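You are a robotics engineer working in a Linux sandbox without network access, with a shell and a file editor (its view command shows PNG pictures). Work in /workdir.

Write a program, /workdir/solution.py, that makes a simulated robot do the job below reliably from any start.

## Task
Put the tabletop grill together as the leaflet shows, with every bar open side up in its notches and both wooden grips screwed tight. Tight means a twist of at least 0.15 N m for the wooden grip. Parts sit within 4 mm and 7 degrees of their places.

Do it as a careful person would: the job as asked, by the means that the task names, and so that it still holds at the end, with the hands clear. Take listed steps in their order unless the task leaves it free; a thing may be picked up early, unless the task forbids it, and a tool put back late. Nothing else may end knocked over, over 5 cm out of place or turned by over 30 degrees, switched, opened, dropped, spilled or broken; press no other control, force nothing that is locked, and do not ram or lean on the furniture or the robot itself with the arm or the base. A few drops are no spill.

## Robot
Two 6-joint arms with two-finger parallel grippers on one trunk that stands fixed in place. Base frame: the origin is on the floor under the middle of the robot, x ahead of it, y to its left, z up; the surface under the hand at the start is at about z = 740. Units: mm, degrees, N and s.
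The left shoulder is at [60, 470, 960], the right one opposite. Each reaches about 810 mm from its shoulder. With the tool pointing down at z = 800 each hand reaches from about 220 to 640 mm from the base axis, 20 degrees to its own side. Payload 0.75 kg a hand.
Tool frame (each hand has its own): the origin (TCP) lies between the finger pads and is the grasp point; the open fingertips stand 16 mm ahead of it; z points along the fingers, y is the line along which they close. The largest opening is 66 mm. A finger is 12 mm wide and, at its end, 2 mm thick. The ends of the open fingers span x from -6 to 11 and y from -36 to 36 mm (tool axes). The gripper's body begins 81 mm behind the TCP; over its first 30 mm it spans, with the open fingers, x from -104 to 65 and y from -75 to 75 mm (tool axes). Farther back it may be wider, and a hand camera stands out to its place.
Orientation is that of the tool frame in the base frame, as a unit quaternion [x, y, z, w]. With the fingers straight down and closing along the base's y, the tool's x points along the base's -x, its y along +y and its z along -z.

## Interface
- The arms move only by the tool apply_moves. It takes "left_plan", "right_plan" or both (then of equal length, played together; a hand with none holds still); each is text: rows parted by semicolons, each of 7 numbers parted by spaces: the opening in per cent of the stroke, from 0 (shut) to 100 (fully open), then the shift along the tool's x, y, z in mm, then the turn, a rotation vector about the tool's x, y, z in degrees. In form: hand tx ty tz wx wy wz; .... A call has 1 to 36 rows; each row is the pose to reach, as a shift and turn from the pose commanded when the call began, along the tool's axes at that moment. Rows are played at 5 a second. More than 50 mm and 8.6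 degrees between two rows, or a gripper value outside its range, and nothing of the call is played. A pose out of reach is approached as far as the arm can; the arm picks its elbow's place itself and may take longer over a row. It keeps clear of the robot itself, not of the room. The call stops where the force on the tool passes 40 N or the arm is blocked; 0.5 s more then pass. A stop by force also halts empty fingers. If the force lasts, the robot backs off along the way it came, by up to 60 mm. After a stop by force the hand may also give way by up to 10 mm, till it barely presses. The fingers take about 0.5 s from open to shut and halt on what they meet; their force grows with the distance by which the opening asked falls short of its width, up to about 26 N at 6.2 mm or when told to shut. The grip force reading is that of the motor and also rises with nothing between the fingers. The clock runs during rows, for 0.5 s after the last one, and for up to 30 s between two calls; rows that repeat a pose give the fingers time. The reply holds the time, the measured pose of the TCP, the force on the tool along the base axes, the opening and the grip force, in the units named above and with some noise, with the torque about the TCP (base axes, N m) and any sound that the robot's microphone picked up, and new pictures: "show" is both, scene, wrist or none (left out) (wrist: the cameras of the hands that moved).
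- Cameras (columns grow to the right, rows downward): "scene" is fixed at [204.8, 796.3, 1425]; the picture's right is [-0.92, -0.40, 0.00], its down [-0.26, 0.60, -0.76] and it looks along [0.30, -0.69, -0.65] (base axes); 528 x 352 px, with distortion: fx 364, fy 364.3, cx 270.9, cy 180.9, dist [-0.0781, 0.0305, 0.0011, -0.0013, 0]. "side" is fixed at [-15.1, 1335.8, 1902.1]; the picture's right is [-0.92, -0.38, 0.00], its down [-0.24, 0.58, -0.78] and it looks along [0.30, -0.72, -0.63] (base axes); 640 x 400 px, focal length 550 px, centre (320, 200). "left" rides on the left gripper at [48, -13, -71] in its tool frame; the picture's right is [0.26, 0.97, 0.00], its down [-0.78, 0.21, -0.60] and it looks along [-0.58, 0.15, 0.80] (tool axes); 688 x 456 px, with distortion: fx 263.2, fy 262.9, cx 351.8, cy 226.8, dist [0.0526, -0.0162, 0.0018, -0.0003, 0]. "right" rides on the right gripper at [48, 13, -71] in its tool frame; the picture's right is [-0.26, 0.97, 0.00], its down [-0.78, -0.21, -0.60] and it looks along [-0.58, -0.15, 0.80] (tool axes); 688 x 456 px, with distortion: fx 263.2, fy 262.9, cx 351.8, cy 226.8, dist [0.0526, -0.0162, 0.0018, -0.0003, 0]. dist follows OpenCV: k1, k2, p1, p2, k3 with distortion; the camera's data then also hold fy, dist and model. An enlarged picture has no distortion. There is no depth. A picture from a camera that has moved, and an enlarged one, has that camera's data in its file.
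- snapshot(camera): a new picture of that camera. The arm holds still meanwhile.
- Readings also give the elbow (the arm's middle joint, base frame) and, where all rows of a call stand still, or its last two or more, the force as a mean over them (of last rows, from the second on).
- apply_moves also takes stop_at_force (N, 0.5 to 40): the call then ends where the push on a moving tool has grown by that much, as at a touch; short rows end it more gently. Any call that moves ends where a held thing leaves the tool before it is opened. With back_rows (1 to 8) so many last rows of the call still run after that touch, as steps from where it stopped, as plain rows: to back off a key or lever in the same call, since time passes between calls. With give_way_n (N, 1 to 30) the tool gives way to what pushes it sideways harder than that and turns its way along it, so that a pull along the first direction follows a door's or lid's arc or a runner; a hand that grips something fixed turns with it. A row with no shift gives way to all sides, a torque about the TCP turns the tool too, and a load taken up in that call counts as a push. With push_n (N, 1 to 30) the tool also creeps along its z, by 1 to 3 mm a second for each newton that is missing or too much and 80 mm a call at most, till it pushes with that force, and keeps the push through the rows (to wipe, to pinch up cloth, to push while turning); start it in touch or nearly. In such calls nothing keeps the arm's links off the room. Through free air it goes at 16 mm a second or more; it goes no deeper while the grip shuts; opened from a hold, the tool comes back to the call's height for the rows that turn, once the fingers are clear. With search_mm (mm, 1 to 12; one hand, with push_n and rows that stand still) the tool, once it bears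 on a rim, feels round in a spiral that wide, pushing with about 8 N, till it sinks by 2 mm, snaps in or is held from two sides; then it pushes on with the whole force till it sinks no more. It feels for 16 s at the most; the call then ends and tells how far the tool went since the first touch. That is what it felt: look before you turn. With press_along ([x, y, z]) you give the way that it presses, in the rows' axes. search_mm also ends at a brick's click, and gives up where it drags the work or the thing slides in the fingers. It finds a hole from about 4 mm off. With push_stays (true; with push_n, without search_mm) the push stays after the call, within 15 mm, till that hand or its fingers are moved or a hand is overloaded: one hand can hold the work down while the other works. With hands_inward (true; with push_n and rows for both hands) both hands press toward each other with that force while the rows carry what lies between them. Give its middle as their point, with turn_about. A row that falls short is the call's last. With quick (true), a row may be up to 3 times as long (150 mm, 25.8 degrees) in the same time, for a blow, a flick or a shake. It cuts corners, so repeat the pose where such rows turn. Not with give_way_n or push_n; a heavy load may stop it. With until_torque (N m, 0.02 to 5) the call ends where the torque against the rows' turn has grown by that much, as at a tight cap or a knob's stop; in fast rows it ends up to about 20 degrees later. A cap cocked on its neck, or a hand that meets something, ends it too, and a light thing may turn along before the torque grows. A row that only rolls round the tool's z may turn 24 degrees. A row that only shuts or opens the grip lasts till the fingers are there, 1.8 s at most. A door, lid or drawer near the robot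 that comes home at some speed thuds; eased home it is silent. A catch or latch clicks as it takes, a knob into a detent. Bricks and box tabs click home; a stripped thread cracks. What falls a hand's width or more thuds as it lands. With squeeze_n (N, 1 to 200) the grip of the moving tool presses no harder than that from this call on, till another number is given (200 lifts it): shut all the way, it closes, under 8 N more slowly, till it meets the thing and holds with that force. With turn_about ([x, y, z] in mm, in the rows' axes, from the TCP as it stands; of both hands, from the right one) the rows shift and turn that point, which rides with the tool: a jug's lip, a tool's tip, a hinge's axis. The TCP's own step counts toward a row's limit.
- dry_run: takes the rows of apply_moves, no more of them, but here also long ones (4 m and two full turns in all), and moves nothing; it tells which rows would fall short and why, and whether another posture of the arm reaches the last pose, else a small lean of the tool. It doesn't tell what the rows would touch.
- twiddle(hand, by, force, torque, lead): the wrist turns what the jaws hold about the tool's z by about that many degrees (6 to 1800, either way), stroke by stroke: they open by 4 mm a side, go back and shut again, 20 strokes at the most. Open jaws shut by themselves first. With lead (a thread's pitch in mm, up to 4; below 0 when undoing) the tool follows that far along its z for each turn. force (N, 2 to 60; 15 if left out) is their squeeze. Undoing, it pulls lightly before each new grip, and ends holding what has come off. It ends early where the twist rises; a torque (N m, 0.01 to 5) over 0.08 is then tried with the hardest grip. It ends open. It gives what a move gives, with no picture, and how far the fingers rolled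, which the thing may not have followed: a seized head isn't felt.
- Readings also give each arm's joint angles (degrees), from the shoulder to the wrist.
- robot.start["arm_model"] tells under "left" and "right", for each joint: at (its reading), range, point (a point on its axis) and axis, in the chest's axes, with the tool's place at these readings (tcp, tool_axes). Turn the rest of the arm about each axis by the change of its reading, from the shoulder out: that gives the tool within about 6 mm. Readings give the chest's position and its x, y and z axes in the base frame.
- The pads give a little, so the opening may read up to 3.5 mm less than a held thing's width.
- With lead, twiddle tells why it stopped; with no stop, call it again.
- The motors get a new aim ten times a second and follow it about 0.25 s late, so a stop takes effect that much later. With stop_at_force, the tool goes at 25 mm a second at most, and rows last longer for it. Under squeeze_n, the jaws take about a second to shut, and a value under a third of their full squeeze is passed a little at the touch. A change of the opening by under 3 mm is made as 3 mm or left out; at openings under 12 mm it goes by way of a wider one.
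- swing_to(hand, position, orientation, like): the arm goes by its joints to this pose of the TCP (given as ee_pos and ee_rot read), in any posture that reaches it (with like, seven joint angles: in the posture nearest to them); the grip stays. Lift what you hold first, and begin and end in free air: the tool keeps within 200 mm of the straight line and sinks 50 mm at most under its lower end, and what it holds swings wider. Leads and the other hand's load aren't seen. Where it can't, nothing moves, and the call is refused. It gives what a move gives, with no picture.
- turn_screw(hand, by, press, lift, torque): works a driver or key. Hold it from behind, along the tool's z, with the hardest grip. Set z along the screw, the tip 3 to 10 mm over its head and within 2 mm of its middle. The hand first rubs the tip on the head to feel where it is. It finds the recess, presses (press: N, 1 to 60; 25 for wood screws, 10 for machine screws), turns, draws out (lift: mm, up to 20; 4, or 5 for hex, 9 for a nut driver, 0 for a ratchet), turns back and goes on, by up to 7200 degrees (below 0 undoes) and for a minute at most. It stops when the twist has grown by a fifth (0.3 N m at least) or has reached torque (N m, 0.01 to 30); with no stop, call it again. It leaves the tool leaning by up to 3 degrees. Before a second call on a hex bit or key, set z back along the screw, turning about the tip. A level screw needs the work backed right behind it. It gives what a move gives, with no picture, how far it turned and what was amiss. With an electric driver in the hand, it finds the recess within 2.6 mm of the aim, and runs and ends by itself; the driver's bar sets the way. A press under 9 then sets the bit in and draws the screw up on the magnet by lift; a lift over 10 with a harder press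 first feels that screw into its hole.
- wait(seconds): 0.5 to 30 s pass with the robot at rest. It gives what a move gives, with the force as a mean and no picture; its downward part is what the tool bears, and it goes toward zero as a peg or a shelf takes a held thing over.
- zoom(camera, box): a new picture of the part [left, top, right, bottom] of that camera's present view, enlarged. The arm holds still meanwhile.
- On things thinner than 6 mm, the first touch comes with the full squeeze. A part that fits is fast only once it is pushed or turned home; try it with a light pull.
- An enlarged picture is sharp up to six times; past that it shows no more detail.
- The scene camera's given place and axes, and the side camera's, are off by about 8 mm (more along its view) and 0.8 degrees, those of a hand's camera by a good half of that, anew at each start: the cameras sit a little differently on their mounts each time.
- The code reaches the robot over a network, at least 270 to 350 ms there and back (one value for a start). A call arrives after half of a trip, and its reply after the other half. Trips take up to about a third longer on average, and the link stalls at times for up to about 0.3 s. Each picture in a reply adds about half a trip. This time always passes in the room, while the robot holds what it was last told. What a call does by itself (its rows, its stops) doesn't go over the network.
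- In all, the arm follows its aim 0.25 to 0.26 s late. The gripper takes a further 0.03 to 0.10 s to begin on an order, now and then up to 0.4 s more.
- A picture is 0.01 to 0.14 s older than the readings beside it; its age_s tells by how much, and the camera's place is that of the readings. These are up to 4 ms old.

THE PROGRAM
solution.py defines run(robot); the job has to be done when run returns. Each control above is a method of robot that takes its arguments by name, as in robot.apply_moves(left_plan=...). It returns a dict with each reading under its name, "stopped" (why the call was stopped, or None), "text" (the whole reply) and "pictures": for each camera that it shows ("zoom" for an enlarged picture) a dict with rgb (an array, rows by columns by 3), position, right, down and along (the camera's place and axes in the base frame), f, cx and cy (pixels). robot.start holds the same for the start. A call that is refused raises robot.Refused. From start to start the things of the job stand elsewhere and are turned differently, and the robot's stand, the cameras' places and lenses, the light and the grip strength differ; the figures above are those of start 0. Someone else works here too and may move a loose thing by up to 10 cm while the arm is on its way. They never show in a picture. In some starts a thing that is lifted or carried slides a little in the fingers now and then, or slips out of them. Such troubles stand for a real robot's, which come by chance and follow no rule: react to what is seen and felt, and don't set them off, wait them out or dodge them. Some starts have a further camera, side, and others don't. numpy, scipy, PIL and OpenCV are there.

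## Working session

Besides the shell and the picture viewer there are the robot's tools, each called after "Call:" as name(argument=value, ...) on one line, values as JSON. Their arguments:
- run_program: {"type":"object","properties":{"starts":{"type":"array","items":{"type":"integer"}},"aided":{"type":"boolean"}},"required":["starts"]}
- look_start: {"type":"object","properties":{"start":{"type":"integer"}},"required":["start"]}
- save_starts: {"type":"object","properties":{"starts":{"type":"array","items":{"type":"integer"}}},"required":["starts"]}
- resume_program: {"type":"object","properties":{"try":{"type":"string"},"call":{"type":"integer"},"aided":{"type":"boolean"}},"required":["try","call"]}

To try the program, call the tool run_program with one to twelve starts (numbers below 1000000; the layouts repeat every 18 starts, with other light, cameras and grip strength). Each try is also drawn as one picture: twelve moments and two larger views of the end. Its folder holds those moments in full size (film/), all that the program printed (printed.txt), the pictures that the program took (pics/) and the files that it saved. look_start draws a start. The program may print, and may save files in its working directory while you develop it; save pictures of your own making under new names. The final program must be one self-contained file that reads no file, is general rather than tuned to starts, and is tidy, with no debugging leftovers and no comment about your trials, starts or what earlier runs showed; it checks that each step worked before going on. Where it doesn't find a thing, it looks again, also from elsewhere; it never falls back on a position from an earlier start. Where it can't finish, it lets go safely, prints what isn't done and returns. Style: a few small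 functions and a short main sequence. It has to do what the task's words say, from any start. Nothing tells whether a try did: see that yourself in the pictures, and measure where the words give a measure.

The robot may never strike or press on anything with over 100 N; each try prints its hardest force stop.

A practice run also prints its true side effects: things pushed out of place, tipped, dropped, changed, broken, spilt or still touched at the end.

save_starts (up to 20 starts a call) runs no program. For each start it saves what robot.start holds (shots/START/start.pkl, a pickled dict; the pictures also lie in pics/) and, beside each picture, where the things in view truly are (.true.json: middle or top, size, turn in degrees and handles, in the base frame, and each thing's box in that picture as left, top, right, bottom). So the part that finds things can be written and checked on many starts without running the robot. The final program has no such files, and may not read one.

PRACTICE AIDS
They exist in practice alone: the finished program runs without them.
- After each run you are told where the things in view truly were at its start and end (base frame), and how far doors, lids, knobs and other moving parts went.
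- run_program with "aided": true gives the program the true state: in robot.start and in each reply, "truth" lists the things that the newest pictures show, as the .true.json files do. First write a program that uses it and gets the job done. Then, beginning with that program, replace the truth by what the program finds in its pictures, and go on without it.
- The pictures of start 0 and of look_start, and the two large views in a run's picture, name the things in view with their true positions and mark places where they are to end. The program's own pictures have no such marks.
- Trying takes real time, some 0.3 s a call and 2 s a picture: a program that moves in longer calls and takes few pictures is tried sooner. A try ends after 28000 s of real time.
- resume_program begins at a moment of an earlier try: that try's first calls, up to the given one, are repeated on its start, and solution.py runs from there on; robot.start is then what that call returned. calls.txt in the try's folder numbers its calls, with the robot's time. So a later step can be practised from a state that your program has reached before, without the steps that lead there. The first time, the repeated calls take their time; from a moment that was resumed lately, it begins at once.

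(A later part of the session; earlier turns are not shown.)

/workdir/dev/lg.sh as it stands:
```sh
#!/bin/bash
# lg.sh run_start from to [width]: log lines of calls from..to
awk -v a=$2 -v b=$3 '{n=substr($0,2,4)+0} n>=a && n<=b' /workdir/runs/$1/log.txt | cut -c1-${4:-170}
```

```bash
cd /workdir; grep -nE "TROUBLE|STOPPED|PUT|DRAG|SCREWED|FIND|route|text" runs/018_start36/log.txt | cut -c1-200 | head -120
```

```text
24:[  26    47] FIND pan3 (np.float64(505.69313372051045), np.float64(-254.0804453017898))
25:[  26    47] FIND cup4 (np.float64(505.69313372051045), np.float64(-254.0804453017898))
26:[  26    47] FIND gutter5 (np.float64(505.69313372051045), np.float64(-254.0804453017898))
54:[  29    82] DRAG [  0. -53.] [518.73  29.97] -176.9 to [466.69  90.29] -168.9
72:[  49   120] DRAGGED [472.63  89.74] -170.4 short 217.77741469882437
73:[  49   120] DRAG [120.5  47.5] [472.63  89.74] -170.4 to [477.99  57.24] -157.6
95:[  72   156] DRAGGED [480.58  61.53] -160.1 short 255.14304090954033
96:[  72   156] DRAG [  0. -53.] [480.58  61.53] -160.1 to [438.38  64.03] -153.3
111:[  88   182] DRAGGED [435.32  65.89] -150.7 short 94.82412407788388
112:[  88   182] DRAG [120.5  47.5] [435.32  65.89] -150.7 to [451.82  71.56] -146.5
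132:[ 109   218] DRAGGED [452.7   71.18] -147.2 short 108.87461834815304
133:[ 109   218] DRAG [-120.5  -12.5] [452.7   71.18] -147.2 to [415.14  76.12] -135.1
152:[ 130   256] DRAGGED [412.74  69.62] -137.4 short 0.0
153:[ 130   256] route grip15 21.0 right [  0.  -0.   0.   4.   0. -37.] ('relay', array([246.,  -3., 757.]), np.float64(1.0))
154:[ 130   256] route grip16 20.4 right [  0.  -0.   0.   4.   0. -37.] ('relay', array([246.,  14., 757.]), np.float64(1.0))
168:[ 143   280] route grip16 19.6 right [  0.   1.   0.   5.   0. -35.] ('relay', array([243.,   6., 757.]), np.float64(1.0))
193:[ 164   314] FIND grip16 (np.float64(244.34204068542303), np.float64(6.034438978446615))
216:[ 180   351] PUT grip16 c=[246.3  28.5 770.4] yaw=-101.1 tilt=93.7
217:[ 180   351] route grip15 21.2 right [  0.  -0.   0.   4.   0. -37.] ('relay', array([342.,  36., 790.]), np.float64(1.0))
218:[ 180   351] route grip16 inf left [  0.  -0.   0.   4.   0. -37.] ('relay', array([423., 264., 740.]), np.float64(1.0))
233:[ 194   377] route grip15 19.8 right [  0.   0.   0.   5.   0. -37.] ('relay', array([267., -19., 757.]), np.float64(1.0))
259:[ 216   410] FIND grip15 (np.float64(268.0989037152344), np.float64(-18.499926385832655))
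285:[ 235   453] PUT grip15 c=[201.9 260.4 753.5] yaw=91.1 tilt=90.0
286:[ 235   453] route grip15 15.4 left [  0. -50.   0.  -5.   0. -31.] ('relay', array([428., 277., 740.]), np.float64(1.0))
287:[ 235   453] route grip16 inf left [  0.  -0.   0.   4.   0. -37.] ('relay', array([432., 265., 740.]), np.float64(1.0))
289:[ 237   469]   text apply_moves ["left hand out of reach, approached as far as the arm can: row 16 (row 16: the arm would meet the robot's body; short by 17.0 mm and 7.0 degrees)"]
297:[ 242   474] FIND grip15 (np.float64(204.92894040416124), np.float64(236.58655858215664))
333:[ 271   537] TROUBLE the wooden grip has moved
334:[ 271   537] route grip15 14.8 left [  0.  50.   0.   6.   0. -32.] ('relay', array([416., 281., 740.]), np.float64(1.0))
335:[ 271   537] route grip16 inf left [  0.  -0.   0.   4.   0. -37.] ('relay', array([391., 220., 740.]), np.float64(1.0))
337:[ 272   547]   text apply_moves ['left hand out of reach, approached as far as the arm can: row 12 (row 12: the arm is stretched; short by 8.0 mm and 2.0 degrees)']
343:[ 274   548] FIND grip15 (np.float64(579.8754073351809), np.float64(264.6069451254638))
344:[ 275   551]   text apply_moves ['left hand out of reach, approached as far as the arm can: row 1 (row 1: the arm is stretched; short by 33.0 mm and 3.0 degrees)']
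348:[ 278   554]   text apply_moves ['left hand out of reach, approached as far as the arm can: row 1 (row 1: the arm is stretched; short by 17.0 mm and 6.0 degrees)']
349:[ 279   555]   text apply_moves ['left hand out of reach, approached as far as the arm can: row 1 (row 1: the arm is stretched; short by 10.0 mm and 4.0 degrees)']
353:[ 282   562] STOPPED apply_moves stopped in row 17 (left hand): the force on the tool passed its limit at 40 N (the readings are from after the stop); the commanded pose is now the measured one
354:[ 282   562]   text apply_moves ['the left wrist leant on something, up to 44 N', 'hardest press of base, trunk or arm so far: 40 N', 'stops so far: 1, the hardest at 40 N', 'stopped in row 17 (le
355:[ 282   562] TROUBLE stopped in row 17 (left hand): the force on the tool passed its limit at 40 N (the readings are from after the stop); the commanded pose is now the measured one
356:[ 282   562] FIND grip15 (np.float64(579.8754073351809), np.float64(264.6069451254638))
357:[ 283   564]   text apply_moves ['the left wrist leant on something, up to 13 N', 'hardest press of base, trunk or arm so far: 40 N', 'stops so far: 1, the hardest at 40 N']
359:[ 284   564]   text swing_to ['hardest press of base, trunk or arm so far: 40 N', 'stops so far: 1, the hardest at 40 N']
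360:[ 285   570]   text apply_moves ['hardest press of base, trunk or arm so far: 40 N', 'stops so far: 1, the hardest at 40 N']
361:[ 286   571]   text apply_moves ['hardest press of base, trunk or arm so far: 40 N', 'stops so far: 1, the hardest at 40 N']
363:[ 287   573]   text wait ['hardest press of base, trunk or arm so far: 40 N', 'stops so far: 1, the hardest at 40 N']
367:[ 288   573] route grip15 15.1 left [  0.  50.   0.   6.   0. -32.] ('relay', array([406., 263., 740.]), np.float64(1.0))
368:[ 288   573] route grip16 inf left [  0.  -0.   0.   4.   0. -37.] ('relay', array([383., 215., 740.]), np.float64(1.0))
370:[ 289   584]   text apply_moves ['hardest press of base, trunk or arm so far: 40 N', 'stops so far: 1, the hardest at 40 N']
372:[ 290   585]   text wait ['hardest press of base, trunk or arm so far: 40 N', 'stops so far: 1, the hardest at 40 N']
377:[ 291   585] FIND grip15 (np.float64(575.1838756036705), np.float64(272.50849925696923))
378:[ 292   592]   text apply_moves ['hardest press of base, trunk or arm so far: 40 N', 'stops so far: 1, the hardest at 40 N']
380:[ 293   593]   text wait ['hardest press of base, trunk or arm so far: 40 N', 'stops so far: 1, the hardest at 40 N']
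384:[ 295   598]   text apply_moves ['hardest press of base, trunk or arm so far: 40 N', 'stops so far: 1, the hardest at 40 N']
386:[ 296   599]   text wait ['hardest press of base, trunk or arm so far: 40 N', 'stops so far: 1, the hardest at 40 N']
390:[ 298   603]   text apply_moves ['hardest press of base, trunk or arm so far: 40 N', 'stops so far: 1, the hardest at 40 N']
392:[ 299   604]   text wait ['hardest press of base, trunk or arm so far: 40 N', 'stops so far: 1, the hardest at 40 N']
397:[ 300   604] TROUBLE the wooden grip has moved
398:[ 300   604] route grip15 15.8 left [  0. -50.   0.  -5.   0. -31.] ('relay', array([419., 257., 740.]), np.float64(1.0))
399:[ 300   604] route grip16 inf left [  0.  -0.   0.   4.   0. -37.] ('relay', array([440., 275., 740.]), np.float64(1.0))
401:[ 301   615]   text apply_moves ['hardest press of base, trunk or arm so far: 40 N', 'stops so far: 1, the hardest at 40 N']
403:[ 302   617]   text wait ['hardest press of base, trunk or arm so far: 40 N', 'stops so far: 1, the hardest at 40 N']
409:[ 303   617] FIND grip15 (np.float64(458.93775081000143), np.float64(498.9201155537834))
410:[ 304   621]   text apply_moves ['hardest press of base, trunk or arm so far: 40 N', 'stops so far: 1, the hardest at 40 N']
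412:[ 305   622]   text wait ['hardest press of base, trunk or arm so far: 40 N', 'stops so far: 1, the hardest at 40 N']
416:[ 307   628]   text apply_moves ['hardest press of base, trunk or arm so far: 40 N', 'stops so far: 1, the hardest at 40 N']
418:[ 308   630]   text wait ['hardest press of base, trunk or arm so far: 40 N', 'stops so far: 1, the hardest at 40 N']
422:[ 310   635]   text apply_moves ['hardest press of base, trunk or arm so far: 40 N', 'stops so far: 1, the hardest at 40 N']
424:[ 311   637]   text wait ['hardest press of base, trunk or arm so far: 40 N', 'stops so far: 1, the hardest at 40 N']
428:[ 313   643]   text apply_moves ['hardest press of base, trunk or arm so far: 40 N', 'stops so far: 1, the hardest at 40 N']
430:[ 314   645]   text wait ['hardest press of base, trunk or arm so far: 40 N', 'stops so far: 1, the hardest at 40 N']
434:[ 316   650]   text apply_moves ['hardest press of base, trunk or arm so far: 40 N', 'stops so far: 1, the hardest at 40 N']
436:[ 317   652]   text wait ['hardest press of base, trunk or arm so far: 40 N', 'stops so far: 1, the hardest at 40 N']
441:[ 318   652] TROUBLE the wooden grip has moved
442:[ 318   652] route grip15 15.5 left [  0.  40.   0.   5.   0. -31.] ('relay', array([397., 228., 740.]), np.float64(1.0))
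443:[ 318   652] route grip16 inf left [  0.  -0.   0.   4.   0. -37.] ('relay', array([410., 265., 740.]), np.float64(1.0))
445:[ 319   664]   text apply_moves ['hardest press of base, trunk or arm so far: 40 N', 'stops so far: 1, the hardest at 40 N']
446:[ 320   666]   text apply_moves ['hardest press of base, trunk or arm so far: 40 N', 'stops so far: 1, the hardest at 40 N']
448:[ 321   667]   text wait ['hardest press of base, trunk or arm so far: 40 N', 'stops so far: 1, the hardest at 40 N']
453:[ 322   667] FIND grip15 (np.float64(496.9788705393668), np.float64(517.4999661153206))
454:[ 323   672]   text apply_moves ['hardest press of base, trunk or arm so far: 40 N', 'stops so far: 1, the hardest at 40 N']
456:[ 324   674]   text wait ['hardest press of base, trunk or arm so far: 40 N', 'stops so far: 1, the hardest at 40 N']
460:[ 326   680]   text apply_moves ['hardest press of base, trunk or arm so far: 40 N', 'stops so far: 1, the hardest at 40 N']
462:[ 327   681]   text wait ['hardest press of base, trunk or arm so far: 40 N', 'stops so far: 1, the hardest at 40 N']
466:[ 329   687]   text apply_moves ['hardest press of base, trunk or arm so far: 40 N', 'stops so far: 1, the hardest at 40 N']
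468:[ 330   688]   text wait ['hardest press of base, trunk or arm so far: 40 N', 'stops so far: 1, the hardest at 40 N']
472:[ 332   693]   text apply_moves ['hardest press of base, trunk or arm so far: 40 N', 'stops so far: 1, the hardest at 40 N']
474:[ 333   695]   text wait ['hardest press of base, trunk or arm so far: 40 N', 'stops so far: 1, the hardest at 40 N']
478:[ 335   701]   text apply_moves ['hardest press of base, trunk or arm so far: 40 N', 'stops so far: 1, the hardest at 40 N']
480:[ 336   702]   text wait ['hardest press of base, trunk or arm so far: 40 N', 'stops so far: 1, the hardest at 40 N']
484:[ 338   708]   text apply_moves ['hardest press of base, trunk or arm so far: 40 N', 'stops so far: 1, the hardest at 40 N']
486:[ 339   709]   text wait ['hardest press of base, trunk or arm so far: 40 N', 'stops so far: 1, the hardest at 40 N']
490:[ 341   714]   text apply_moves ['hardest press of base, trunk or arm so far: 40 N', 'stops so far: 1, the hardest at 40 N']
492:[ 342   715]   text wait ['hardest press of base, trunk or arm so far: 40 N', 'stops so far: 1, the hardest at 40 N']
496:[ 344   720]   text apply_moves ['hardest press of base, trunk or arm so far: 40 N', 'stops so far: 1, the hardest at 40 N']
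498:[ 345   722]   text wait ['hardest press of base, trunk or arm so far: 40 N', 'stops so far: 1, the hardest at 40 N']
502:[ 347   726]   text apply_moves ['hardest press of base, trunk or arm so far: 40 N', 'stops so far: 1, the hardest at 40 N']
504:[ 348   728]   text wait ['hardest press of base, trunk or arm so far: 40 N', 'stops so far: 1, the hardest at 40 N']
508:[ 350   733]   text apply_moves ['hardest press of base, trunk or arm so far: 40 N', 'stops so far: 1, the hardest at 40 N']
510:[ 351   734]   text wait ['hardest press of base, trunk or arm so far: 40 N', 'stops so far: 1, the hardest at 40 N']
514:[ 353   739]   text apply_moves ['hardest press of base, trunk or arm so far: 40 N', 'stops so far: 1, the hardest at 40 N']
516:[ 354   740]   text wait ['hardest press of base, trunk or arm so far: 40 N', 'stops so far: 1, the hardest at 40 N']
520:[ 356   746]   text apply_moves ['hardest press of base, trunk or arm so far: 40 N', 'stops so far: 1, the hardest at 40 N']
522:[ 357   748]   text wait ['hardest press of base, trunk or arm so far: 40 N', 'stops so far: 1, the hardest at 40 N']
526:[ 359   752]   text apply_moves ['hardest press of base, trunk or arm so far: 40 N', 'stops so far: 1, the hardest at 40 N']
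528:[ 360   753]   text wait ['hardest press of base, trunk or arm so far: 40 N', 'stops so far: 1, the hardest at 40 N']
531:[ 362   758]   text apply_moves ['hardest press of base, trunk or arm so far: 40 N', 'stops so far: 1, the hardest at 40 N']
533:[ 363   759]   text wait ['hardest press of base, trunk or arm so far: 40 N', 'stops so far: 1, the hardest at 40 N']
536:[ 365   764]   text apply_moves ['hardest press of base, trunk or arm so far: 40 N', 'stops so far: 1, the hardest at 40 N']
538:[ 366   765]   text wait ['hardest press of base, trunk or arm so far: 40 N', 'stops so far: 1, the hardest at 40 N']
542:[ 368   769]   text apply_moves ['hardest press of base, trunk or arm so far: 40 N', 'stops so far: 1, the hardest at 40 N']
544:[ 369   770]   text wait ['hardest press of base, trunk or arm so far: 40 N', 'stops so far: 1, the hardest at 40 N']
548:[ 371   775]   text apply_moves ['hardest press of base, trunk or arm so far: 40 N', 'stops so far: 1, the hardest at 40 N']
550:[ 372   777]   text wait ['hardest press of base, trunk or arm so far: 40 N', 'stops so far: 1, the hardest at 40 N']
554:[ 374   782]   text apply_moves ['hardest press of base, trunk or arm so far: 40 N', 'stops so far: 1, the hardest at 40 N']
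556:[ 375   783]   text wait ['hardest press of base, trunk or arm so far: 40 N', 'stops so far: 1, the hardest at 40 N']
560:[ 377   788]   text apply_moves ['hardest press of base, trunk or arm so far: 40 N', 'stops so far: 1, the hardest at 40 N']
562:[ 378   789]   text wait ['hardest press of base, trunk or arm so far: 40 N', 'stops so far: 1, the hardest at 40 N']
566:[ 380   794]   text apply_moves ['hardest press of base, trunk or arm so far: 40 N', 'stops so far: 1, the hardest at 40 N']
568:[ 381   796]   text wait ['hardest press of base, trunk or arm so far: 40 N', 'stops so far: 1, the hardest at 40 N']
573:[ 382   796] TROUBLE the wooden grip has moved
574:[ 382   796] route grip15 inf left [  0.  -0.   0.   4.   0. -37.] goal
```

```bash
cd /workdir; grep -nE "TROUBLE|STOPPED|PUT|DRAG|SCREWED|FIND|route|text" runs/018_start34/log.txt | cut -c1-200 | head -90
```

```text
24:[  26    48] FIND pan3 (np.float64(403.6603125789076), np.float64(-295.3616088422168))
25:[  26    48] FIND cup4 (np.float64(403.6603125789076), np.float64(-295.3616088422168))
26:[  26    48] FIND gutter5 (np.float64(403.6603125789076), np.float64(-295.3616088422168))
27:[  26    48] FIND grip16 (np.float64(403.553728332014), np.float64(-295.22676643359546))
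57:[  29    82] route grip15 10.2 right [  0.  -0.   0.   4.   0. -37.] ('relay', array([292.,   6., 740.]), np.float64(1.0))
58:[  29    82] route grip16 27.2 right [ -0. -90.  -0.  -7.   0. -35.] ('relay', array([ 336., -322.,  761.]), np.float64(0.0))
70:[  40   114] route grip15 10.0 right [  0.   0.   0.   5.   0. -35.] ('relay', array([291.,   1., 740.]), np.float64(1.0))
91:[  57   146] PUT grip15 c=[292.8   1.5 765.6] yaw=60.7 tilt=0.4
92:[  57   146] route grip15 0.6 left [  0.  -0.   0.   4.   0. -37.] goal
93:[  57   146] route grip16 40.3 right [ -0. -90.  -0.  -7.   0. -35.] ('relay', array([ 353., -304.,  761.]), np.float64(0.0))
94:[  57   146] route grip16 29.3 right [ -0. -90.  -0.  -7.   0. -35.] ('relay', array([ 290., -117.,  753.]), np.float64(0.0))
96:[  58   162]   text apply_moves ["right hand out of reach, approached as far as the arm can: row 14 (row 14: the arm would meet the robot's body; short by 14.0 mm and 1.0 degrees)"]
103:[  60   163] FIND grip16 (np.float64(214.4680028150418), np.float64(-473.7975398148477))
109:[  63   170] TROUBLE the wooden grip has moved
110:[  63   170] route grip16 14.5 right [  0. -50.   0.  -5.   0. -31.] ('relay', array([ 451., -312.,  748.]), np.float64(1.0))
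118:[  67   186] FIND grip16 (np.float64(336.22883085524086), np.float64(-269.9581606137907))
132:[  77   210] TROUBLE the wooden grip has moved
133:[  77   210] route grip16 15.0 right [  0.  50.   0.   6.   0. -32.] ('relay', array([ 277., -112.,  740.]), np.float64(1.0))
141:[  80   224] FIND grip16 (np.float64(486.62215263619913), np.float64(-266.41769183271356))
147:[  84   234] TROUBLE the wooden grip has moved
148:[  84   234] route grip16 26.0 right [ -0. -90.  -0.  -7.   0. -35.] ('relay', array([ 346., -317.,  761.]), np.float64(0.0))
157:[  87   248] TROUBLE the wooden grip has moved
158:[  87   248] route grip16 27.2 right [  0.  90.   0.   7.   0. -37.] ('relay', array([ 406., -328.,  761.]), np.float64(0.0))
169:[  97   268] route grip16 24.6 right [  0.  90.   0.   3.   0. -33.] ('relay', array([297., -42., 753.]), np.float64(0.0))
195:[ 120   305] PUT grip16 c=[303.9 -70.5 754.1] yaw=158.9 tilt=89.9
196:[ 120   305] route grip16 17.7 right [  0. -50.   0.  -5.   0. -31.] ('relay', array([ 466., -322.,  748.]), np.float64(1.0))
200:[ 124   321] TROUBLE no room for the grasp
201:[ 124   321] route grip16 17.9 right [  0.  50.   0.   6.   0. -32.] ('relay', array([ 427., -332.,  748.]), np.float64(1.0))
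215:[ 138   348] route grip16 12.1 right [  0.  51.   0.   5.   0. -27.] ('relay', array([ 473., -375.,  782.]), np.float64(1.0))
241:[ 161   390] FIND grip16 (np.float64(473.24001769875827), np.float64(-376.48534013866464))
247:[ 164   396] PUT grip16 c=[ 484.2 -257.8  764.7] yaw=-175.4 tilt=88.2
248:[ 164   396] route grip16 inf left [  0.  -0.   0.   4.   0. -37.] ('relay', array([289., -51., 740.]), np.float64(1.0))
249:[ 164   396] TROUBLE no wooden grip can be brought to its place
250:[ 164   396] route grip16 inf left [  0.  -0.   0.   4.   0. -37.] ('relay', array([289., -39., 740.]), np.float64(1.0))
251:[ 164   396] TROUBLE no wooden grip can be brought to its place
252:[ 164   396] route grip16 inf left [  0.  -0.   0.   4.   0. -37.] ('relay', array([291., -42., 740.]), np.float64(1.0))
253:[ 164   396] TROUBLE no wooden grip can be brought to its place
254:[ 164   396] route cup4 1.4 right [  0. -12.   0.  -0.   0. -20.] goal
255:[ 164   396] route pan3 2.6 right [  0.  16.   0.   0.   0. -20.] goal
267:[ 175   429] route pan3 1.5 right [  0.  16.   0.  -2.   0. -23.] goal
270:[ 178   442]   text apply_moves ['right hand out of reach, approached as far as the arm can: row 17 (row 17: the arm is stretched; short by 11.0 mm and 2.0 degrees)']
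274:[ 182   447]   text apply_moves ['right hand out of reach, approached as far as the arm can: row 1 (row 1: the arm is stretched; short by 19.0 mm and 1.0 degrees)']
280:[ 186   454]   text apply_moves ['right hand out of reach, approached as far as the arm can: row 1 (row 1: the arm is stretched; short by 30.0 mm and 7.0 degrees)']
282:[ 187   456]   text apply_moves ['right hand out of reach, approached as far as the arm can: row 1 (row 1: the arm is stretched; short by 28.0 mm and 6.0 degrees)']
284:[ 188   457]   text apply_moves ['right hand out of reach, approached as far as the arm can: row 1 (row 1: the arm is stretched; short by 34.0 mm and 5.0 degrees)']
286:[ 189   458]   text apply_moves ['right hand out of reach, approached as far as the arm can: row 1 (row 1: the arm is stretched; short by 34.0 mm and 5.0 degrees)']
288:[ 190   459]   text apply_moves ['right hand out of reach, approached as far as the arm can: row 1 (row 1: the arm is stretched; short by 19.0 mm and 2.0 degrees)']
290:[ 191   460]   text apply_moves ['right hand out of reach, approached as far as the arm can: row 1 (row 1: the arm is stretched; short by 36.0 mm and 2.0 degrees)']
292:[ 192   461]   text apply_moves ['right hand out of reach, approached as far as the arm can: row 1 (row 1: the arm is stretched; short by 24.0 mm and 3.0 degrees)']
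294:[ 193   462]   text apply_moves ['right hand out of reach, approached as far as the arm can: row 1 (row 1: the arm is stretched; short by 43.0 mm and 6.0 degrees)']
297:[ 195   464]   text apply_moves ['right hand out of reach, approached as far as the arm can: row 2 (row 2: the arm is stretched; short by 7.0 mm and 0.0 degrees)']
300:[ 197   467]   text apply_moves ['right hand out of reach, approached as far as the arm can: row 1 (row 1: the arm is stretched; short by 19.0 mm and 2.0 degrees)']
302:[ 198   468]   text apply_moves ['right hand out of reach, approached as far as the arm can: row 1 (row 1: the arm is stretched; short by 33.0 mm and 1.0 degrees)']
304:[ 199   469]   text apply_moves ['right hand out of reach, approached as far as the arm can: row 1 (row 1: the arm is stretched; short by 31.0 mm and 1.0 degrees)']
306:[ 200   470]   text apply_moves ['right hand out of reach, approached as far as the arm can: row 1 (row 1: the arm is stretched; short by 33.0 mm and 3.0 degrees)']
308:[ 201   471]   text apply_moves ['right hand out of reach, approached as far as the arm can: row 1 (row 1: the arm is stretched; short by 12.0 mm and 2.0 degrees)']
310:[ 202   472]   text apply_moves ['right hand out of reach, approached as far as the arm can: row 1 (row 1: the arm is stretched; short by 7.0 mm and 1.0 degrees)']
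312:[ 203   473]   text apply_moves ['right hand out of reach, approached as far as the arm can: row 1 (row 1: the arm is stretched; short by 5.0 mm and 1.0 degrees)']
316:[ 206   476]   text apply_moves ['right hand out of reach, approached as far as the arm can: row 1 (row 1: the arm is stretched; short by 5.0 mm and 1.0 degrees)']
321:[ 207   478] TROUBLE row 1 steps farther than a row can; nothing moved
322:[ 207   478] TROUBLE row 1 steps farther than a row can; nothing moved
323:[ 207   478] route pan3 1.5 left [  0.  -8.   0.   0.   0. -20.] goal
325:[ 208   480]   text apply_moves ['right hand out of reach, approached as far as the arm can: row 2 (row 2: joint 2 at its end (1 is at the shoulder); short by 40.0 mm and 4.0 degrees)']
326:[ 209   483]   text apply_moves ['right hand out of reach, approached as far as the arm can: row 11 (row 11: the arm would meet the other arm; short by 11.0 mm and 2.0 degrees)']
328:[ 210   484]   text apply_moves ['left hand out of reach, approached as far as the arm can: row 1 (row 1: the arm would meet the other arm; short by 19.0 mm and 2.0 degrees)']
334:[ 212   486] TROUBLE the coal pan has moved
335:[ 212   486] TROUBLE row 1 steps farther than a row can; nothing moved
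336:[ 212   486] route pan3 3.5 left [  0.  16.   0.   0.   0. -20.] goal
338:[ 213   490]   text apply_moves ['right hand out of reach, approached as far as the arm can: row 7 (row 7: joint 2 at its end (1 is at the shoulder); short by 29.0 mm and 5.0 degrees)']
340:[ 215   492]   text apply_moves ['left hand out of reach, approached as far as the arm can: row 2 (row 2: the arm is stretched; short by 7.0 mm and 3.0 degrees)']
341:[ 216   493]   text apply_moves ['left hand out of reach, approached as far as the arm can: row 1 (row 1: the arm is stretched; short by 8.0 mm and 7.0 degrees)']
347:[ 218   494] TROUBLE the coal pan has moved
348:[ 218   494] TROUBLE row 1 steps farther than a row can; nothing moved
349:[ 218   494] route pan3 6.3 left [  0. -32.   0.   0.   0. -20.] goal
351:[ 219   498] STOPPED apply_moves stopped in row 6 (right hand): the force on the tool passed its limit at 40 N (the readings are from after the stop); the commanded pose is now the measured one
352:[ 219   498]   text apply_moves ['stops so far: 1, the hardest at 40 N', 'stopped in row 6 (right hand): the force on the tool passed its limit at 40 N (the readings are from after the stop); the 
353:[ 219   498] TROUBLE stopped in row 6 (right hand): the force on the tool passed its limit at 40 N (the readings are from after the stop); the commanded pose is now the measured one
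354:[ 220   500]   text apply_moves ['stops so far: 1, the hardest at 40 N']
355:[ 221   502]   text apply_moves ['stops so far: 1, the hardest at 40 N']
357:[ 222   503]   text apply_moves ['stops so far: 1, the hardest at 40 N']
359:[ 222   503] route pan3 6.3 left [  0. -32.   0.   0.   0. -20.] goal
361:[ 223   505]   text apply_moves ['stops so far: 1, the hardest at 40 N']
363:[ 224   506]   text swing_to ['stops so far: 1, the hardest at 40 N']
364:[ 225   512]   text apply_moves ['stops so far: 1, the hardest at 40 N']
365:[ 226   513]   text apply_moves ['stops so far: 1, the hardest at 40 N']
367:[ 227   518]   text apply_moves ['left hand out of reach, approached as far as the arm can: row 18 (row 18: joint 4 at its end (1 is at the shoulder); short by 8.0 mm and 4.0 degrees)', 'stops so 
368:[ 228   522]   text apply_moves ['left hand out of reach, approached as far as the arm can: row 16 (row 16: the arm is stretched; short by 9.0 mm and 4.0 degrees)', 'stops so far: 1, the hardest a
370:[ 229   523]   text wait ['stops so far: 1, the hardest at 40 N']
375:[ 230   523] TROUBLE the coal pan has moved
376:[ 230   523] route pan3 1.5 left [  0.  -8.   0.   0.   0. -20.] goal
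```

```bash
cd /workdir; dev/lg.sh 018_start36 130 182 200 | grep -v "  text"; ls runs/018_start36/ | head -80 | tr '\n' ' '; cat dev/mont.py
```

```text
[ 130   256]   see 130 left f275 board1!:218/0.31/0.7 rack2:112/0.80/1.1 gutter5!:79/0.52/1.0 bearer6:84/0.58/0.2 bearer7:79/0.56/0.2 bar8:62/0.67/0.4 bar9:56/0.67/0.3 bar10:44/0.65/0.2
[ 130   256]   hunt firebox0 5 c=[412.7  69.6 787.5] yaw=-137.4 tilt=0.0
[ 130   256] relocated firebox0 c=[412.7  69.6 787.5] yaw=-137.4 tilt=0.0
[ 130   256] DRAGGED [412.74  69.62] -137.4 short 0.0
[ 130   256] route grip15 21.0 right [  0.  -0.   0.   4.   0. -37.] ('relay', array([246.,  -3., 757.]), np.float64(1.0))
[ 130   256] route grip16 20.4 right [  0.  -0.   0.   4.   0. -37.] ('relay', array([246.,  14., 757.]), np.float64(1.0))
[ 130   256] pick grip16 c=[ 620.4 -353.5  773.6] yaw=-6.2 tilt=0.3
[ 131   266]     move right 11 err [0.63 0.88 1.51] 0.47 dq [ 0.09 -0.34  0.37 -0.04 -0.49  0.13] F [-23.8, -5.4, -2.1] w 65.8
[ 133   267]   see 133 right f275 board1:51/1.00/0.7 cup4:83/1.00/0.2 gutter5:83/0.62/1.1 bearer7:35/0.95/0.6 grip15:75/0.88/0.8 grip16:80/0.98/0.5
[ 134   270]     move right 6 err [ 1.51 -0.16  2.  ] 0.45 dq [-0.03  0.12 -0.62 -0.04  0.32 -0.44] F [4.8, 0.9, 4.3] w 37.8
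[ 135   271]     nudge right moved [-1.53 -0.5  -4.5 ] err [-0.13 -0.62 -2.5 ] max 0.8 elbow 47 F [0.6, 1.4, 3.1]
[ 136   272]     nudge right moved [-1.5  -0.17 -6.86] err [-1.63 -0.87 -2.56] max 1.9 elbow 49 F [8.8, 0.7, 2.3]
[ 137   274]     nudge right moved [ 1.61  1.82 -1.02] err [0.12 1.   2.37] max 1.1 elbow 49 F [7.1, 1.5, 2.5]
[ 138   274]     nudge right moved [-1.05 -1.39 -5.73] err [-1.11 -0.27  0.89] max 1.3 elbow 49 F [-7.9, -0.7, 2.0]
[ 139   275]     nudge right moved [ 0.24 -0.5  -3.41] err [-0.84 -0.98 -2.52] max 1.4 elbow 49 F [-15.5, -3.5, 1.8]
[ 140   276]     nudge right moved [2.14 1.52 0.12] err [ 1.53  0.45 -2.4 ] max 1.6 elbow 49 F [-1.6, -1.3, 2.1]
[ 141   278]     nudge right moved [-2.33 -0.23 -0.37] err [-0.93 -0.09 -2.76] max 0.9 elbow 49 F [-9.3, -2.5, 1.0]
[ 142   278]     nudge right moved [0.36 0.49 0.34] err [-0.38 -0.22 -2.38] max 0.5 elbow 49 F [-7.0, -1.5, 2.5]
[ 143   280] picked w 26.2 [ 0.   -1.05  0.   -0.33  0.   -2.29]
[ 143   280] route grip16 19.6 right [  0.   1.   0.   5.   0. -35.] ('relay', array([243.,   6., 757.]), np.float64(1.0))
[ 143   280] lower grip16
[ 145   290]     move right 25 err [-0.77 -0.94 -0.15] 0.41 dq [-0.02  0.04 -0.04  0.19  0.36 -0.05] F [-2.6, -6.6, 1.3] w 26.2
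[ 147   292]   see 147 right f275 firebox0:251/0.50/2.3 rack2:109/0.53/0.8 bar8:144/0.73/1.0 grip16:63/0.86/0.7
[ 147   292]     held grip16 [-0.04 -1.95 -0.   -0.37  0.12 -1.75] c=[241.    5.8 788.8] yaw=70.7 tilt=0.7 sd [0.7  1.76 0.76 0.76 0.46 1.35]
[ 148   296]     move left 6 err [ 1.18  0.76 -0.89] 0.56 dq [-0.1  -0.12  0.04 -0.25 -0.42 -0.08] F [-11.0, 4.1, 2.6] w 66.1
[ 150   298]   see 150 left f927 firebox0!:183/0.39/2.3 grip16:62/0.63/1.3
[ 150   298]     held grip16 [-0.17 -2.07 -0.   -0.27  0.12 -1.82] c=[240.3   5.1 787.6] yaw=70.8 tilt=0.7 sd [0.67 1.55 0.76 0.73 0.44 0.96]
[ 150   298] insert grip16 c=[240.3   5.1 787.6] yaw=70.8 tilt=0.7
[ 151   299]     nudge right moved [5.44 1.8  3.04] err [2.63 2.29 3.04] max 3.6 elbow 73 F [-6.4, -15.3, 0.7]
[ 152   300]     nudge right moved [-1.39 -0.01 -1.1 ] err [1.01 2.12 1.93] max 2.5 elbow 73 F [-2.7, -9.6, 1.5]
[ 153   301]     nudge right moved [-0.93 -2.67 -1.2 ] err [ 0.31 -1.5   0.72] max 1.7 elbow 73 F [-5.5, -14.8, 0.6]
[ 154   302]     nudge right moved [-1.66  0.45 -1.39] err [-2.1  -0.66 -0.66] max 2.4 elbow 73 F [0.1, 1.5, 3.0]
[ 155   303]     nudge right moved [ 3.17 -0.06 -4.46] err [ 1.74 -0.59  0.04] max 1.9 elbow 74 F [0.8, 4.1, 3.5]
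[ 156   304]     nudge right moved [-0.91  0.31 -2.  ] err [ 0.89 -0.18  2.5 ] max 1.0 elbow 74 F [4.6, 7.6, 11.8]
[ 157   306]     nudge right moved [-0.02  1.1  -0.22] err [0.9  1.25 4.28] max 1.6 elbow 74 F [2.8, 3.2, 13.7]
[ 157   306] inserted True grip16 [-0.16 -0.39  0.11  1.48 -0.43 -1.74]
[ 157   306] let_go c=[244.2   5.9 780.3] yaw=70.9 tilt=0.4
[ 159   309]     move right 6 err [ 0.04  0.07 -0.01] 0.05 dq [ 0.   -0.02  0.03 -0.   -0.06  0.01] F [-0.4, -1.6, -6.3] w 38.1
[ 160   311]     move right 4 err [0.23 0.15 0.09] 0.20 dq [-0.01  0.12 -0.23 -0.01  0.21 -0.18] F [-0.8, -2.4, -6.5] w 66.1
[ 164   314]   see 162 right f275 firebox0:824/0.63/0.4 board1!:44/0.09/0.9 rack2:185/0.46/0.3 bar8:294/0.58/0.0 bar9!:165/0.22/0.0 bar10!:126/0.37/0.1 bar11!:64/0.40/0.0 bar12!:83/0.35/0.1 bar13!:105
[ 164   314]   see 164 left f942 firebox0!:204/0.32/1.7
[ 164   314]   hunt grip16 2 lost
[ 164   314]   hunt grip16 3 lost
[ 164   314]   hunt grip16 2 lost
[ 164   314] FIND grip16 (np.float64(244.34204068542303), np.float64(6.034438978446615))
[ 165   320]     move right 16 err [ 1.41 -1.02  0.97] 0.38 dq [-0.11  0.4  -0.55 -0.21  0.37  0.1 ] F [9.0, 2.0, 4.3] w 66.1
[ 166   324]     move left 7 err [-2.31  1.39 -1.47] 0.21 dq [ 0.26 -0.41  0.61 -0.1  -0.2   0.46] F [6.8, -7.0, 3.7] w 66.1
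[ 168   326]   see 168 left f532 firebox0:632/0.59/1.8 bearer6:105/0.74/0.3
[ 168   326]   hunt grip16 3 lost
[ 168   326]   hunt grip16 2 lost
[ 169   331]     move left 6 err [ 0.18  0.51 -0.87] 0.20 dq [ 0.04 -0.11  0.36 -0.2  -0.23  0.13] F [-4.2, 14.7, -7.0] w 66.1
[ 171   332]   see 171 left f429 firebox0:457/0.74/2.1 board1:97/0.50/0.3 bearer6:36/0.82/0.2 bearer7:44/0.81/0.1
[ 171   332]   hunt grip16 3 lost
[ 171   332]   hunt grip16 3 lost
[ 172   336]     move left 3 err [ 0.96 -0.57  0.46] 0.30 dq [-0.04  0.13 -0.3  -0.07 -0.02 -0.32] F [-8.6, 17.0, -8.9] w 66.1
[ 174   337]   see 174 left f498 firebox0:552/0.65/0.4 rack2:40/0.55/0.2
[ 174   337]   hunt grip16 3 lost
[ 174   337]   hunt grip16 2 lost
[ 175   344]     move left 8 err [-1.45 -0.32 -1.59] 0.39 dq [ 0.17 -0.23  0.7  -0.22 -0.29  0.19] F [5.2, -2.8, 5.4] w 66.1
[ 177   345]   see 177 left f478 firebox0:1016/0.74/1.1
[ 177   345]   hunt grip16 3 lost
[ 177   345]   hunt grip16 1 lost
[ 178   350]     move right 7 err [ 0.38 -0.45 -1.41] 0.43 dq [-0.21  0.3  -0.03  0.12  0.14 -0.37] F [6.4, 6.0, 3.8] w 66.1
[ 180   351]   see 180 right f532 firebox0:700/0.78/0.6 board1:84/0.56/0.8 pan3:88/0.88/0.3 gutter5:190/0.64/0.8 bearer6:196/0.96/0.7 bearer7:168/0.99/0.3
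[ 180   351]   hunt grip16 3 lost
[ 180   351]   hunt grip16 3 c=[246.3  28.5 770.4] yaw=-101.1 tilt=93.7
[ 180   351] relocated grip16 c=[246.3  28.5 770.4] yaw=-101.1 tilt=93.7
[ 180   351] PUT grip16 c=[246.3  28.5 770.4] yaw=-101.1 tilt=93.7
[ 180   351] route grip15 21.2 right [  0.  -0.   0.   4.   0. -37.] ('relay', array([342.,  36., 790.]), np.float64(1.0))
[ 180   351] route grip16 inf left [  0.  -0.   0.   4.   0. -37.] ('relay', array([423., 264., 740.]), np.float64(1.0))
[ 180   351] pick grip15 c=[ 625.6 -303.1  773.8] yaw=-6.2 tilt=0.1
[ 181   363]     move right 14 err [ 0.29 -0.13  1.29] 0.32 dq [-0.08 -0.21  0.16  0.17 -0.13  0.14] F [-24.8, -7.0, -2.5] w 66.1
calls.txt drags.pkl film film.png log.txt moves.pkl pics printed.txt solution.py v0026.jpg v0029.jpg v0033.jpg v0049.jpg v0052.jpg v0072.jpg v0075.jpg v0088.jpg v0092.jpg v0109.jpg v0112.jpg v0130.jpg v0133.jpg v0147.jpg v0150.jpg v0162.jpg v0164.jpg v0168.jpg v0171.jpg v0174.jpg v0177.jpg v0180.jpg v0183.jpg v0198.jpg v0201.jpg v0214.jpg v0216.jpg v0219.jpg v0223.jpg v0226.jpg v0229.jpg v0232.jpg v0235.jpg v0239.jpg v0242.jpg v0246.jpg v0249.jpg v0252.jpg v0255.jpg v0258.jpg v0261.jpg v0264.jpg v0267.jpg v0271.jpg v0274.jpg v0277.jpg v0281.jpg v0288.jpg v0291.jpg v0294.jpg v0297.jpg v0300.jpg v0303.jpg v0306.jpg v0309.jpg v0312.jpg v0315.jpg v0318.jpg v0322.jpg v0325.jpg v0328.jpg v0331.jpg v0334.jpg v0337.jpg v0340.jpg v0343.jpg v0346.jpg v0349.jpg v0352.jpg v0355.jpg v0358.jpg import sys
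from PIL import Image
a=sys.argv[1:]; cols=int(a[0]); sc=float(a[1]); rot=False
if a[2]=='r': rot=True; a=a[1:]
ims=[Image.open(f).convert('RGB') for f in a[2:]]
W=int(max(i.size[0] for i in ims)*sc); H=int(max(i.size[1] for i in ims)*sc)
m=Image.new('RGB',(W*cols,H*((len(ims)+cols-1)//cols)))
for k,i in enumerate(ims):
    if rot: i=i.rotate(180)
    m.paste(i.resize((int(i.size[0]*sc),int(i.size[1]*sc)),Image.LANCZOS),((k%cols)*W,(k//cols)*H))
m.save('/workdir/pics/m.png')
```

```bash
cd /workdir/runs/018_start36; python3 ../../dev/mont.py 3 0.8 v0147.jpg v0150.jpg v0162.jpg v0164.jpg v0168.jpg v0180.jpg v0198.jpg v0214.jpg v0216.jpg; ls pics | head -20; ls pics | wc -l
```

```text
000_left.json
000_left.png
000_right.json
000_right.png
000_scene.json
000_scene.png
000_side.json
000_side.png
006_left.json
006_left.png
010_left.json
010_left.png
014_left.json
014_left.png
018_left.json
018_left.png
022_right.json
022_right.png
025_right.json
025_right.png
226
```

View /workdir/pics/m.png

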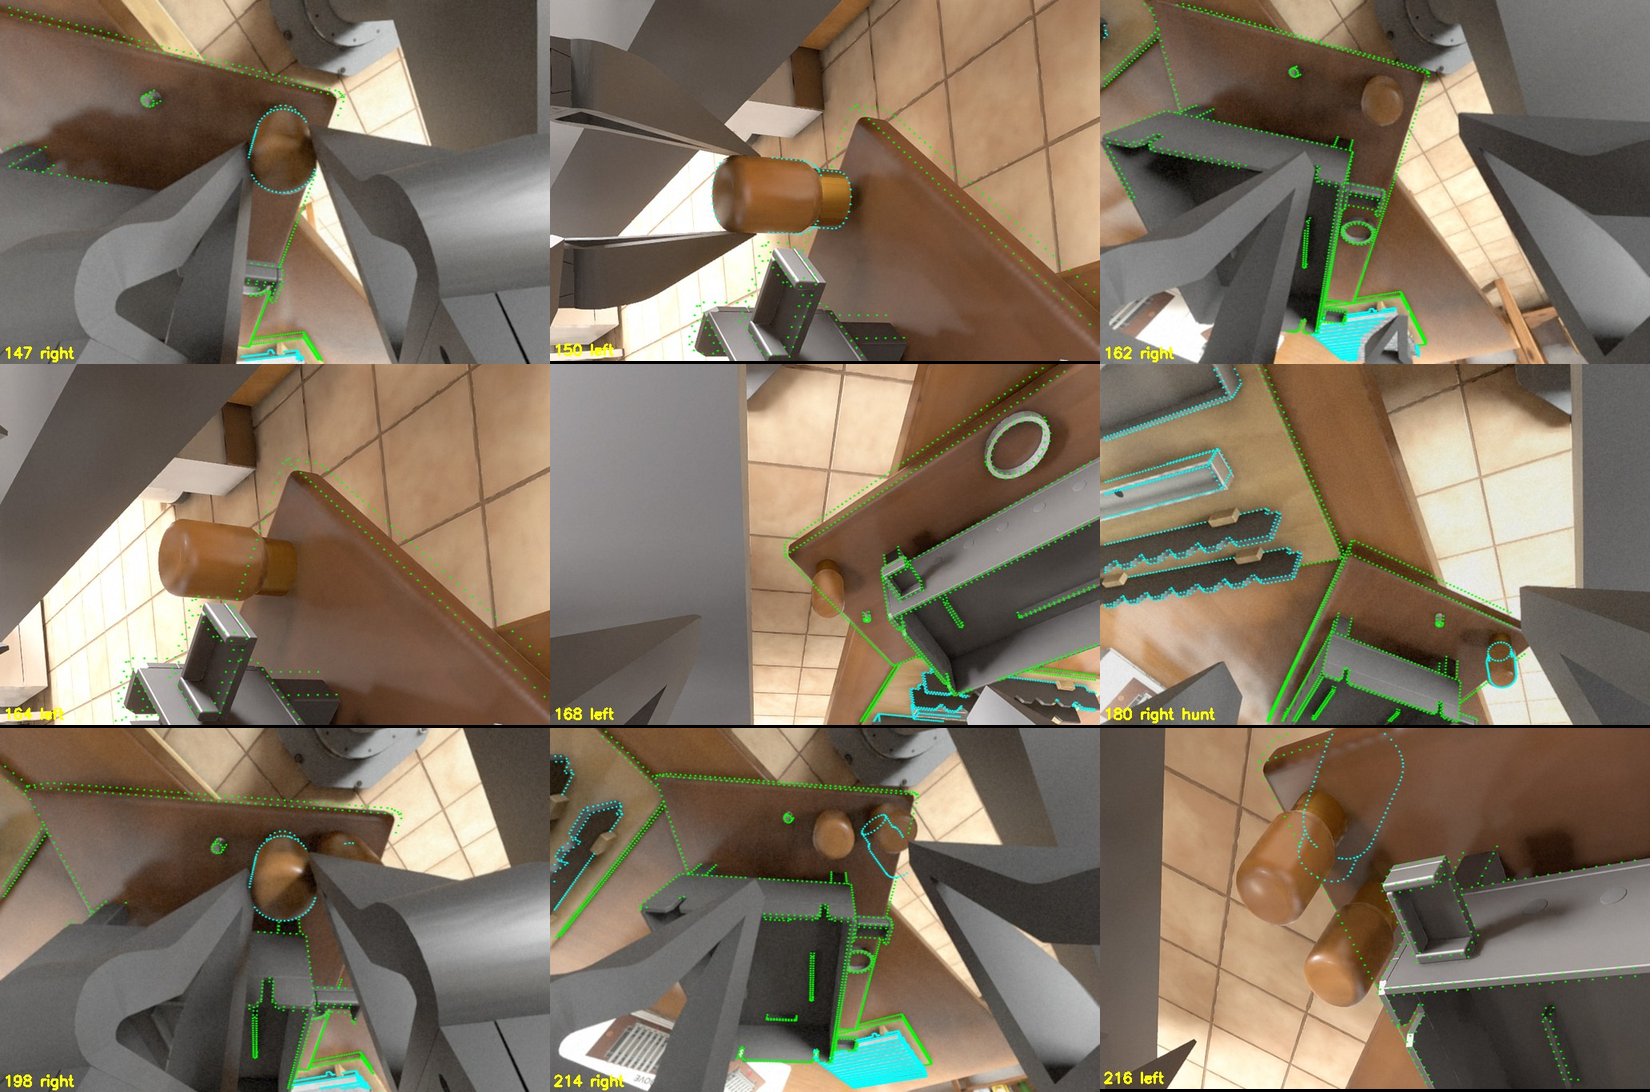

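```bash
cd /workdir; dev/lg.sh 018_start34 26 29 220 | grep -v "  text" | head -40; cd runs/018_start34; python3 ../../dev/mont.py 3 0.8 v0029.jpg v0060.jpg v0063.jpg v0067.jpg v0077.jpg v0080.jpg v0084.jpg v0087.jpg v0090.jpg; head -5 calls.txt; cat pics/006_left.json
```

```text
[  26    48]   hunt firebox0 23 c=[423.9  32.  787.5] yaw=-87.9 tilt=0.0
[  26    48]   hunt board1 24 c=[ 403.3 -296.4  762.5] yaw=0.1 tilt=0.0
[  26    48]   hunt rack2 9 c=[424.  375.9 756. ] yaw=174.6 tilt=0.0
[  26    48]   hunt rack2 24 c=[424.7 378.6 751. ] yaw=174.6 tilt=0.0
[  26    48]   hunt bearer6 2 c=[ 403.4 -201.3  766.5] yaw=0.2 tilt=0.1
[  26    48]   hunt bearer7 1 c=[ 403.5 -239.2  766. ] yaw=0.2 tilt=0.2
[  26    48]   hunt bar8 7 c=[416.9 288.7 762.6] yaw=175.0 tilt=1.4
[  26    48]   hunt bar9 6 c=[419.7 317.1 761.1] yaw=174.9 tilt=0.4
[  26    48]   hunt bar10 5 c=[422.5 348.1 761.5] yaw=174.9 tilt=1.2
[  26    48]   hunt bar11 4 c=[425.5 380.8 763.4] yaw=174.7 tilt=0.9
[  26    48]   hunt bar12 3 c=[431.1 439.1 762.6] yaw=174.7 tilt=0.4
[  26    48]   hunt bar13 2 c=[428.  409.3 762.3] yaw=174.7 tilt=0.5
[  26    48]   hunt bar14 1 c=[433.8 469.3 762.4] yaw=174.5 tilt=0.1
[  26    48]   hunt grip15 2 c=[ 529.5 -330.   773.6] yaw=0.2 tilt=0.3
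[  26    48]   hunt grip16 1 lost
[  26    48] FIND pan3 (np.float64(403.6603125789076), np.float64(-295.3616088422168))
[  26    48] FIND cup4 (np.float64(403.6603125789076), np.float64(-295.3616088422168))
[  26    48] FIND gutter5 (np.float64(403.6603125789076), np.float64(-295.3616088422168))
[  26    48] FIND grip16 (np.float64(403.553728332014), np.float64(-295.22676643359546))
[  27    81]     move right 5 err [-0.51  0.25  2.28] 0.44 dq [ 0.15 -0.37  0.16 -0.18 -0.13  0.09] F [0.1, 1.2, -4.5] w 65.9
[  29    82]   see 29 right f403 firebox0:80/0.97/1.5 board1:242/0.83/0.7 bearer6:233/0.91/0.4 bearer7:196/0.95/0.5 grip15:87/0.92/0.3
[  29    82]   hunt pan3 1 lost
[  29    82]   hunt cup4 1 lost
[  29    82]   hunt gutter5 1 lost
[  29    82]   hunt grip16 3 lost
[  29    82]   hunt pan3 3 c=[ 304.8 -397.1  766.1] yaw=163.4 tilt=1.3
[  29    82]   hunt cup4 3 c=[ 473.4 -373.8  765. ] yaw=18.5 tilt=0.1
[  29    82]   hunt gutter5 3 c=[ 407.7 -280.4  759. ] yaw=-179.6 tilt=89.4
[  29    82]   hunt grip16 3 c=[ 214.  -449.   753.6] yaw=-89.1 tilt=90.0
[  29    82] FOUND firebox0 c=[423.7  34.6 787.5] yaw=-88.1 tilt=0.0
[  29    82] FOUND board1 c=[ 403.7 -295.4  749.7] yaw=0.3 tilt=0.0
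[  29    82] FOUND rack2 c=[424.8 379.3 751. ] yaw=174.6 tilt=0.0
[  29    82] FOUND pan3 c=[ 304.8 -397.   766.1] yaw=163.4 tilt=1.3
[  29    82] FOUND cup4 c=[ 473.4 -373.8  765. ] yaw=18.5 tilt=0.1
[  29    82] FOUND gutter5 c=[ 407.7 -280.3  759. ] yaw=-179.6 tilt=89.4
[  29    82] FOUND bearer6 c=[ 403.3 -201.3  766.5] yaw=0.3 tilt=0.2
[  29    82] FOUND bearer7 c=[ 403.4 -239.4  766. ] yaw=0.2 tilt=0.2
[  29    82] FOUND bar8 c=[416.8 289.1 761.9] yaw=174.9 tilt=1.4
[  29    82] FOUND bar9 c=[419.5 317.2 760.2] yaw=174.8 tilt=0.2
[  29    82] FOUND bar10 c=[422.4 348.  760.7] yaw=174.9 tilt=1.1
1 1.7 s swing_to
2 3.8 s swing_to
3 7.0 s apply_moves
4 8.4 s wait
5 8.7 s snapshot
{"position": [295.1, 144.8, 1149.0], "right": [0.5086, 0.8567, -0.0856], "down": [0.5993, -0.2808, 0.7497], "along": [0.6183, -0.4325, -0.6563], "f": 263.2, "cx": 351.8, "cy": 226.8, "fy": 262.9, "dist": [0.0526, -0.0162, 0.0018, -0.0003, 0], "model": "radial", "age_s": 0.1}
```

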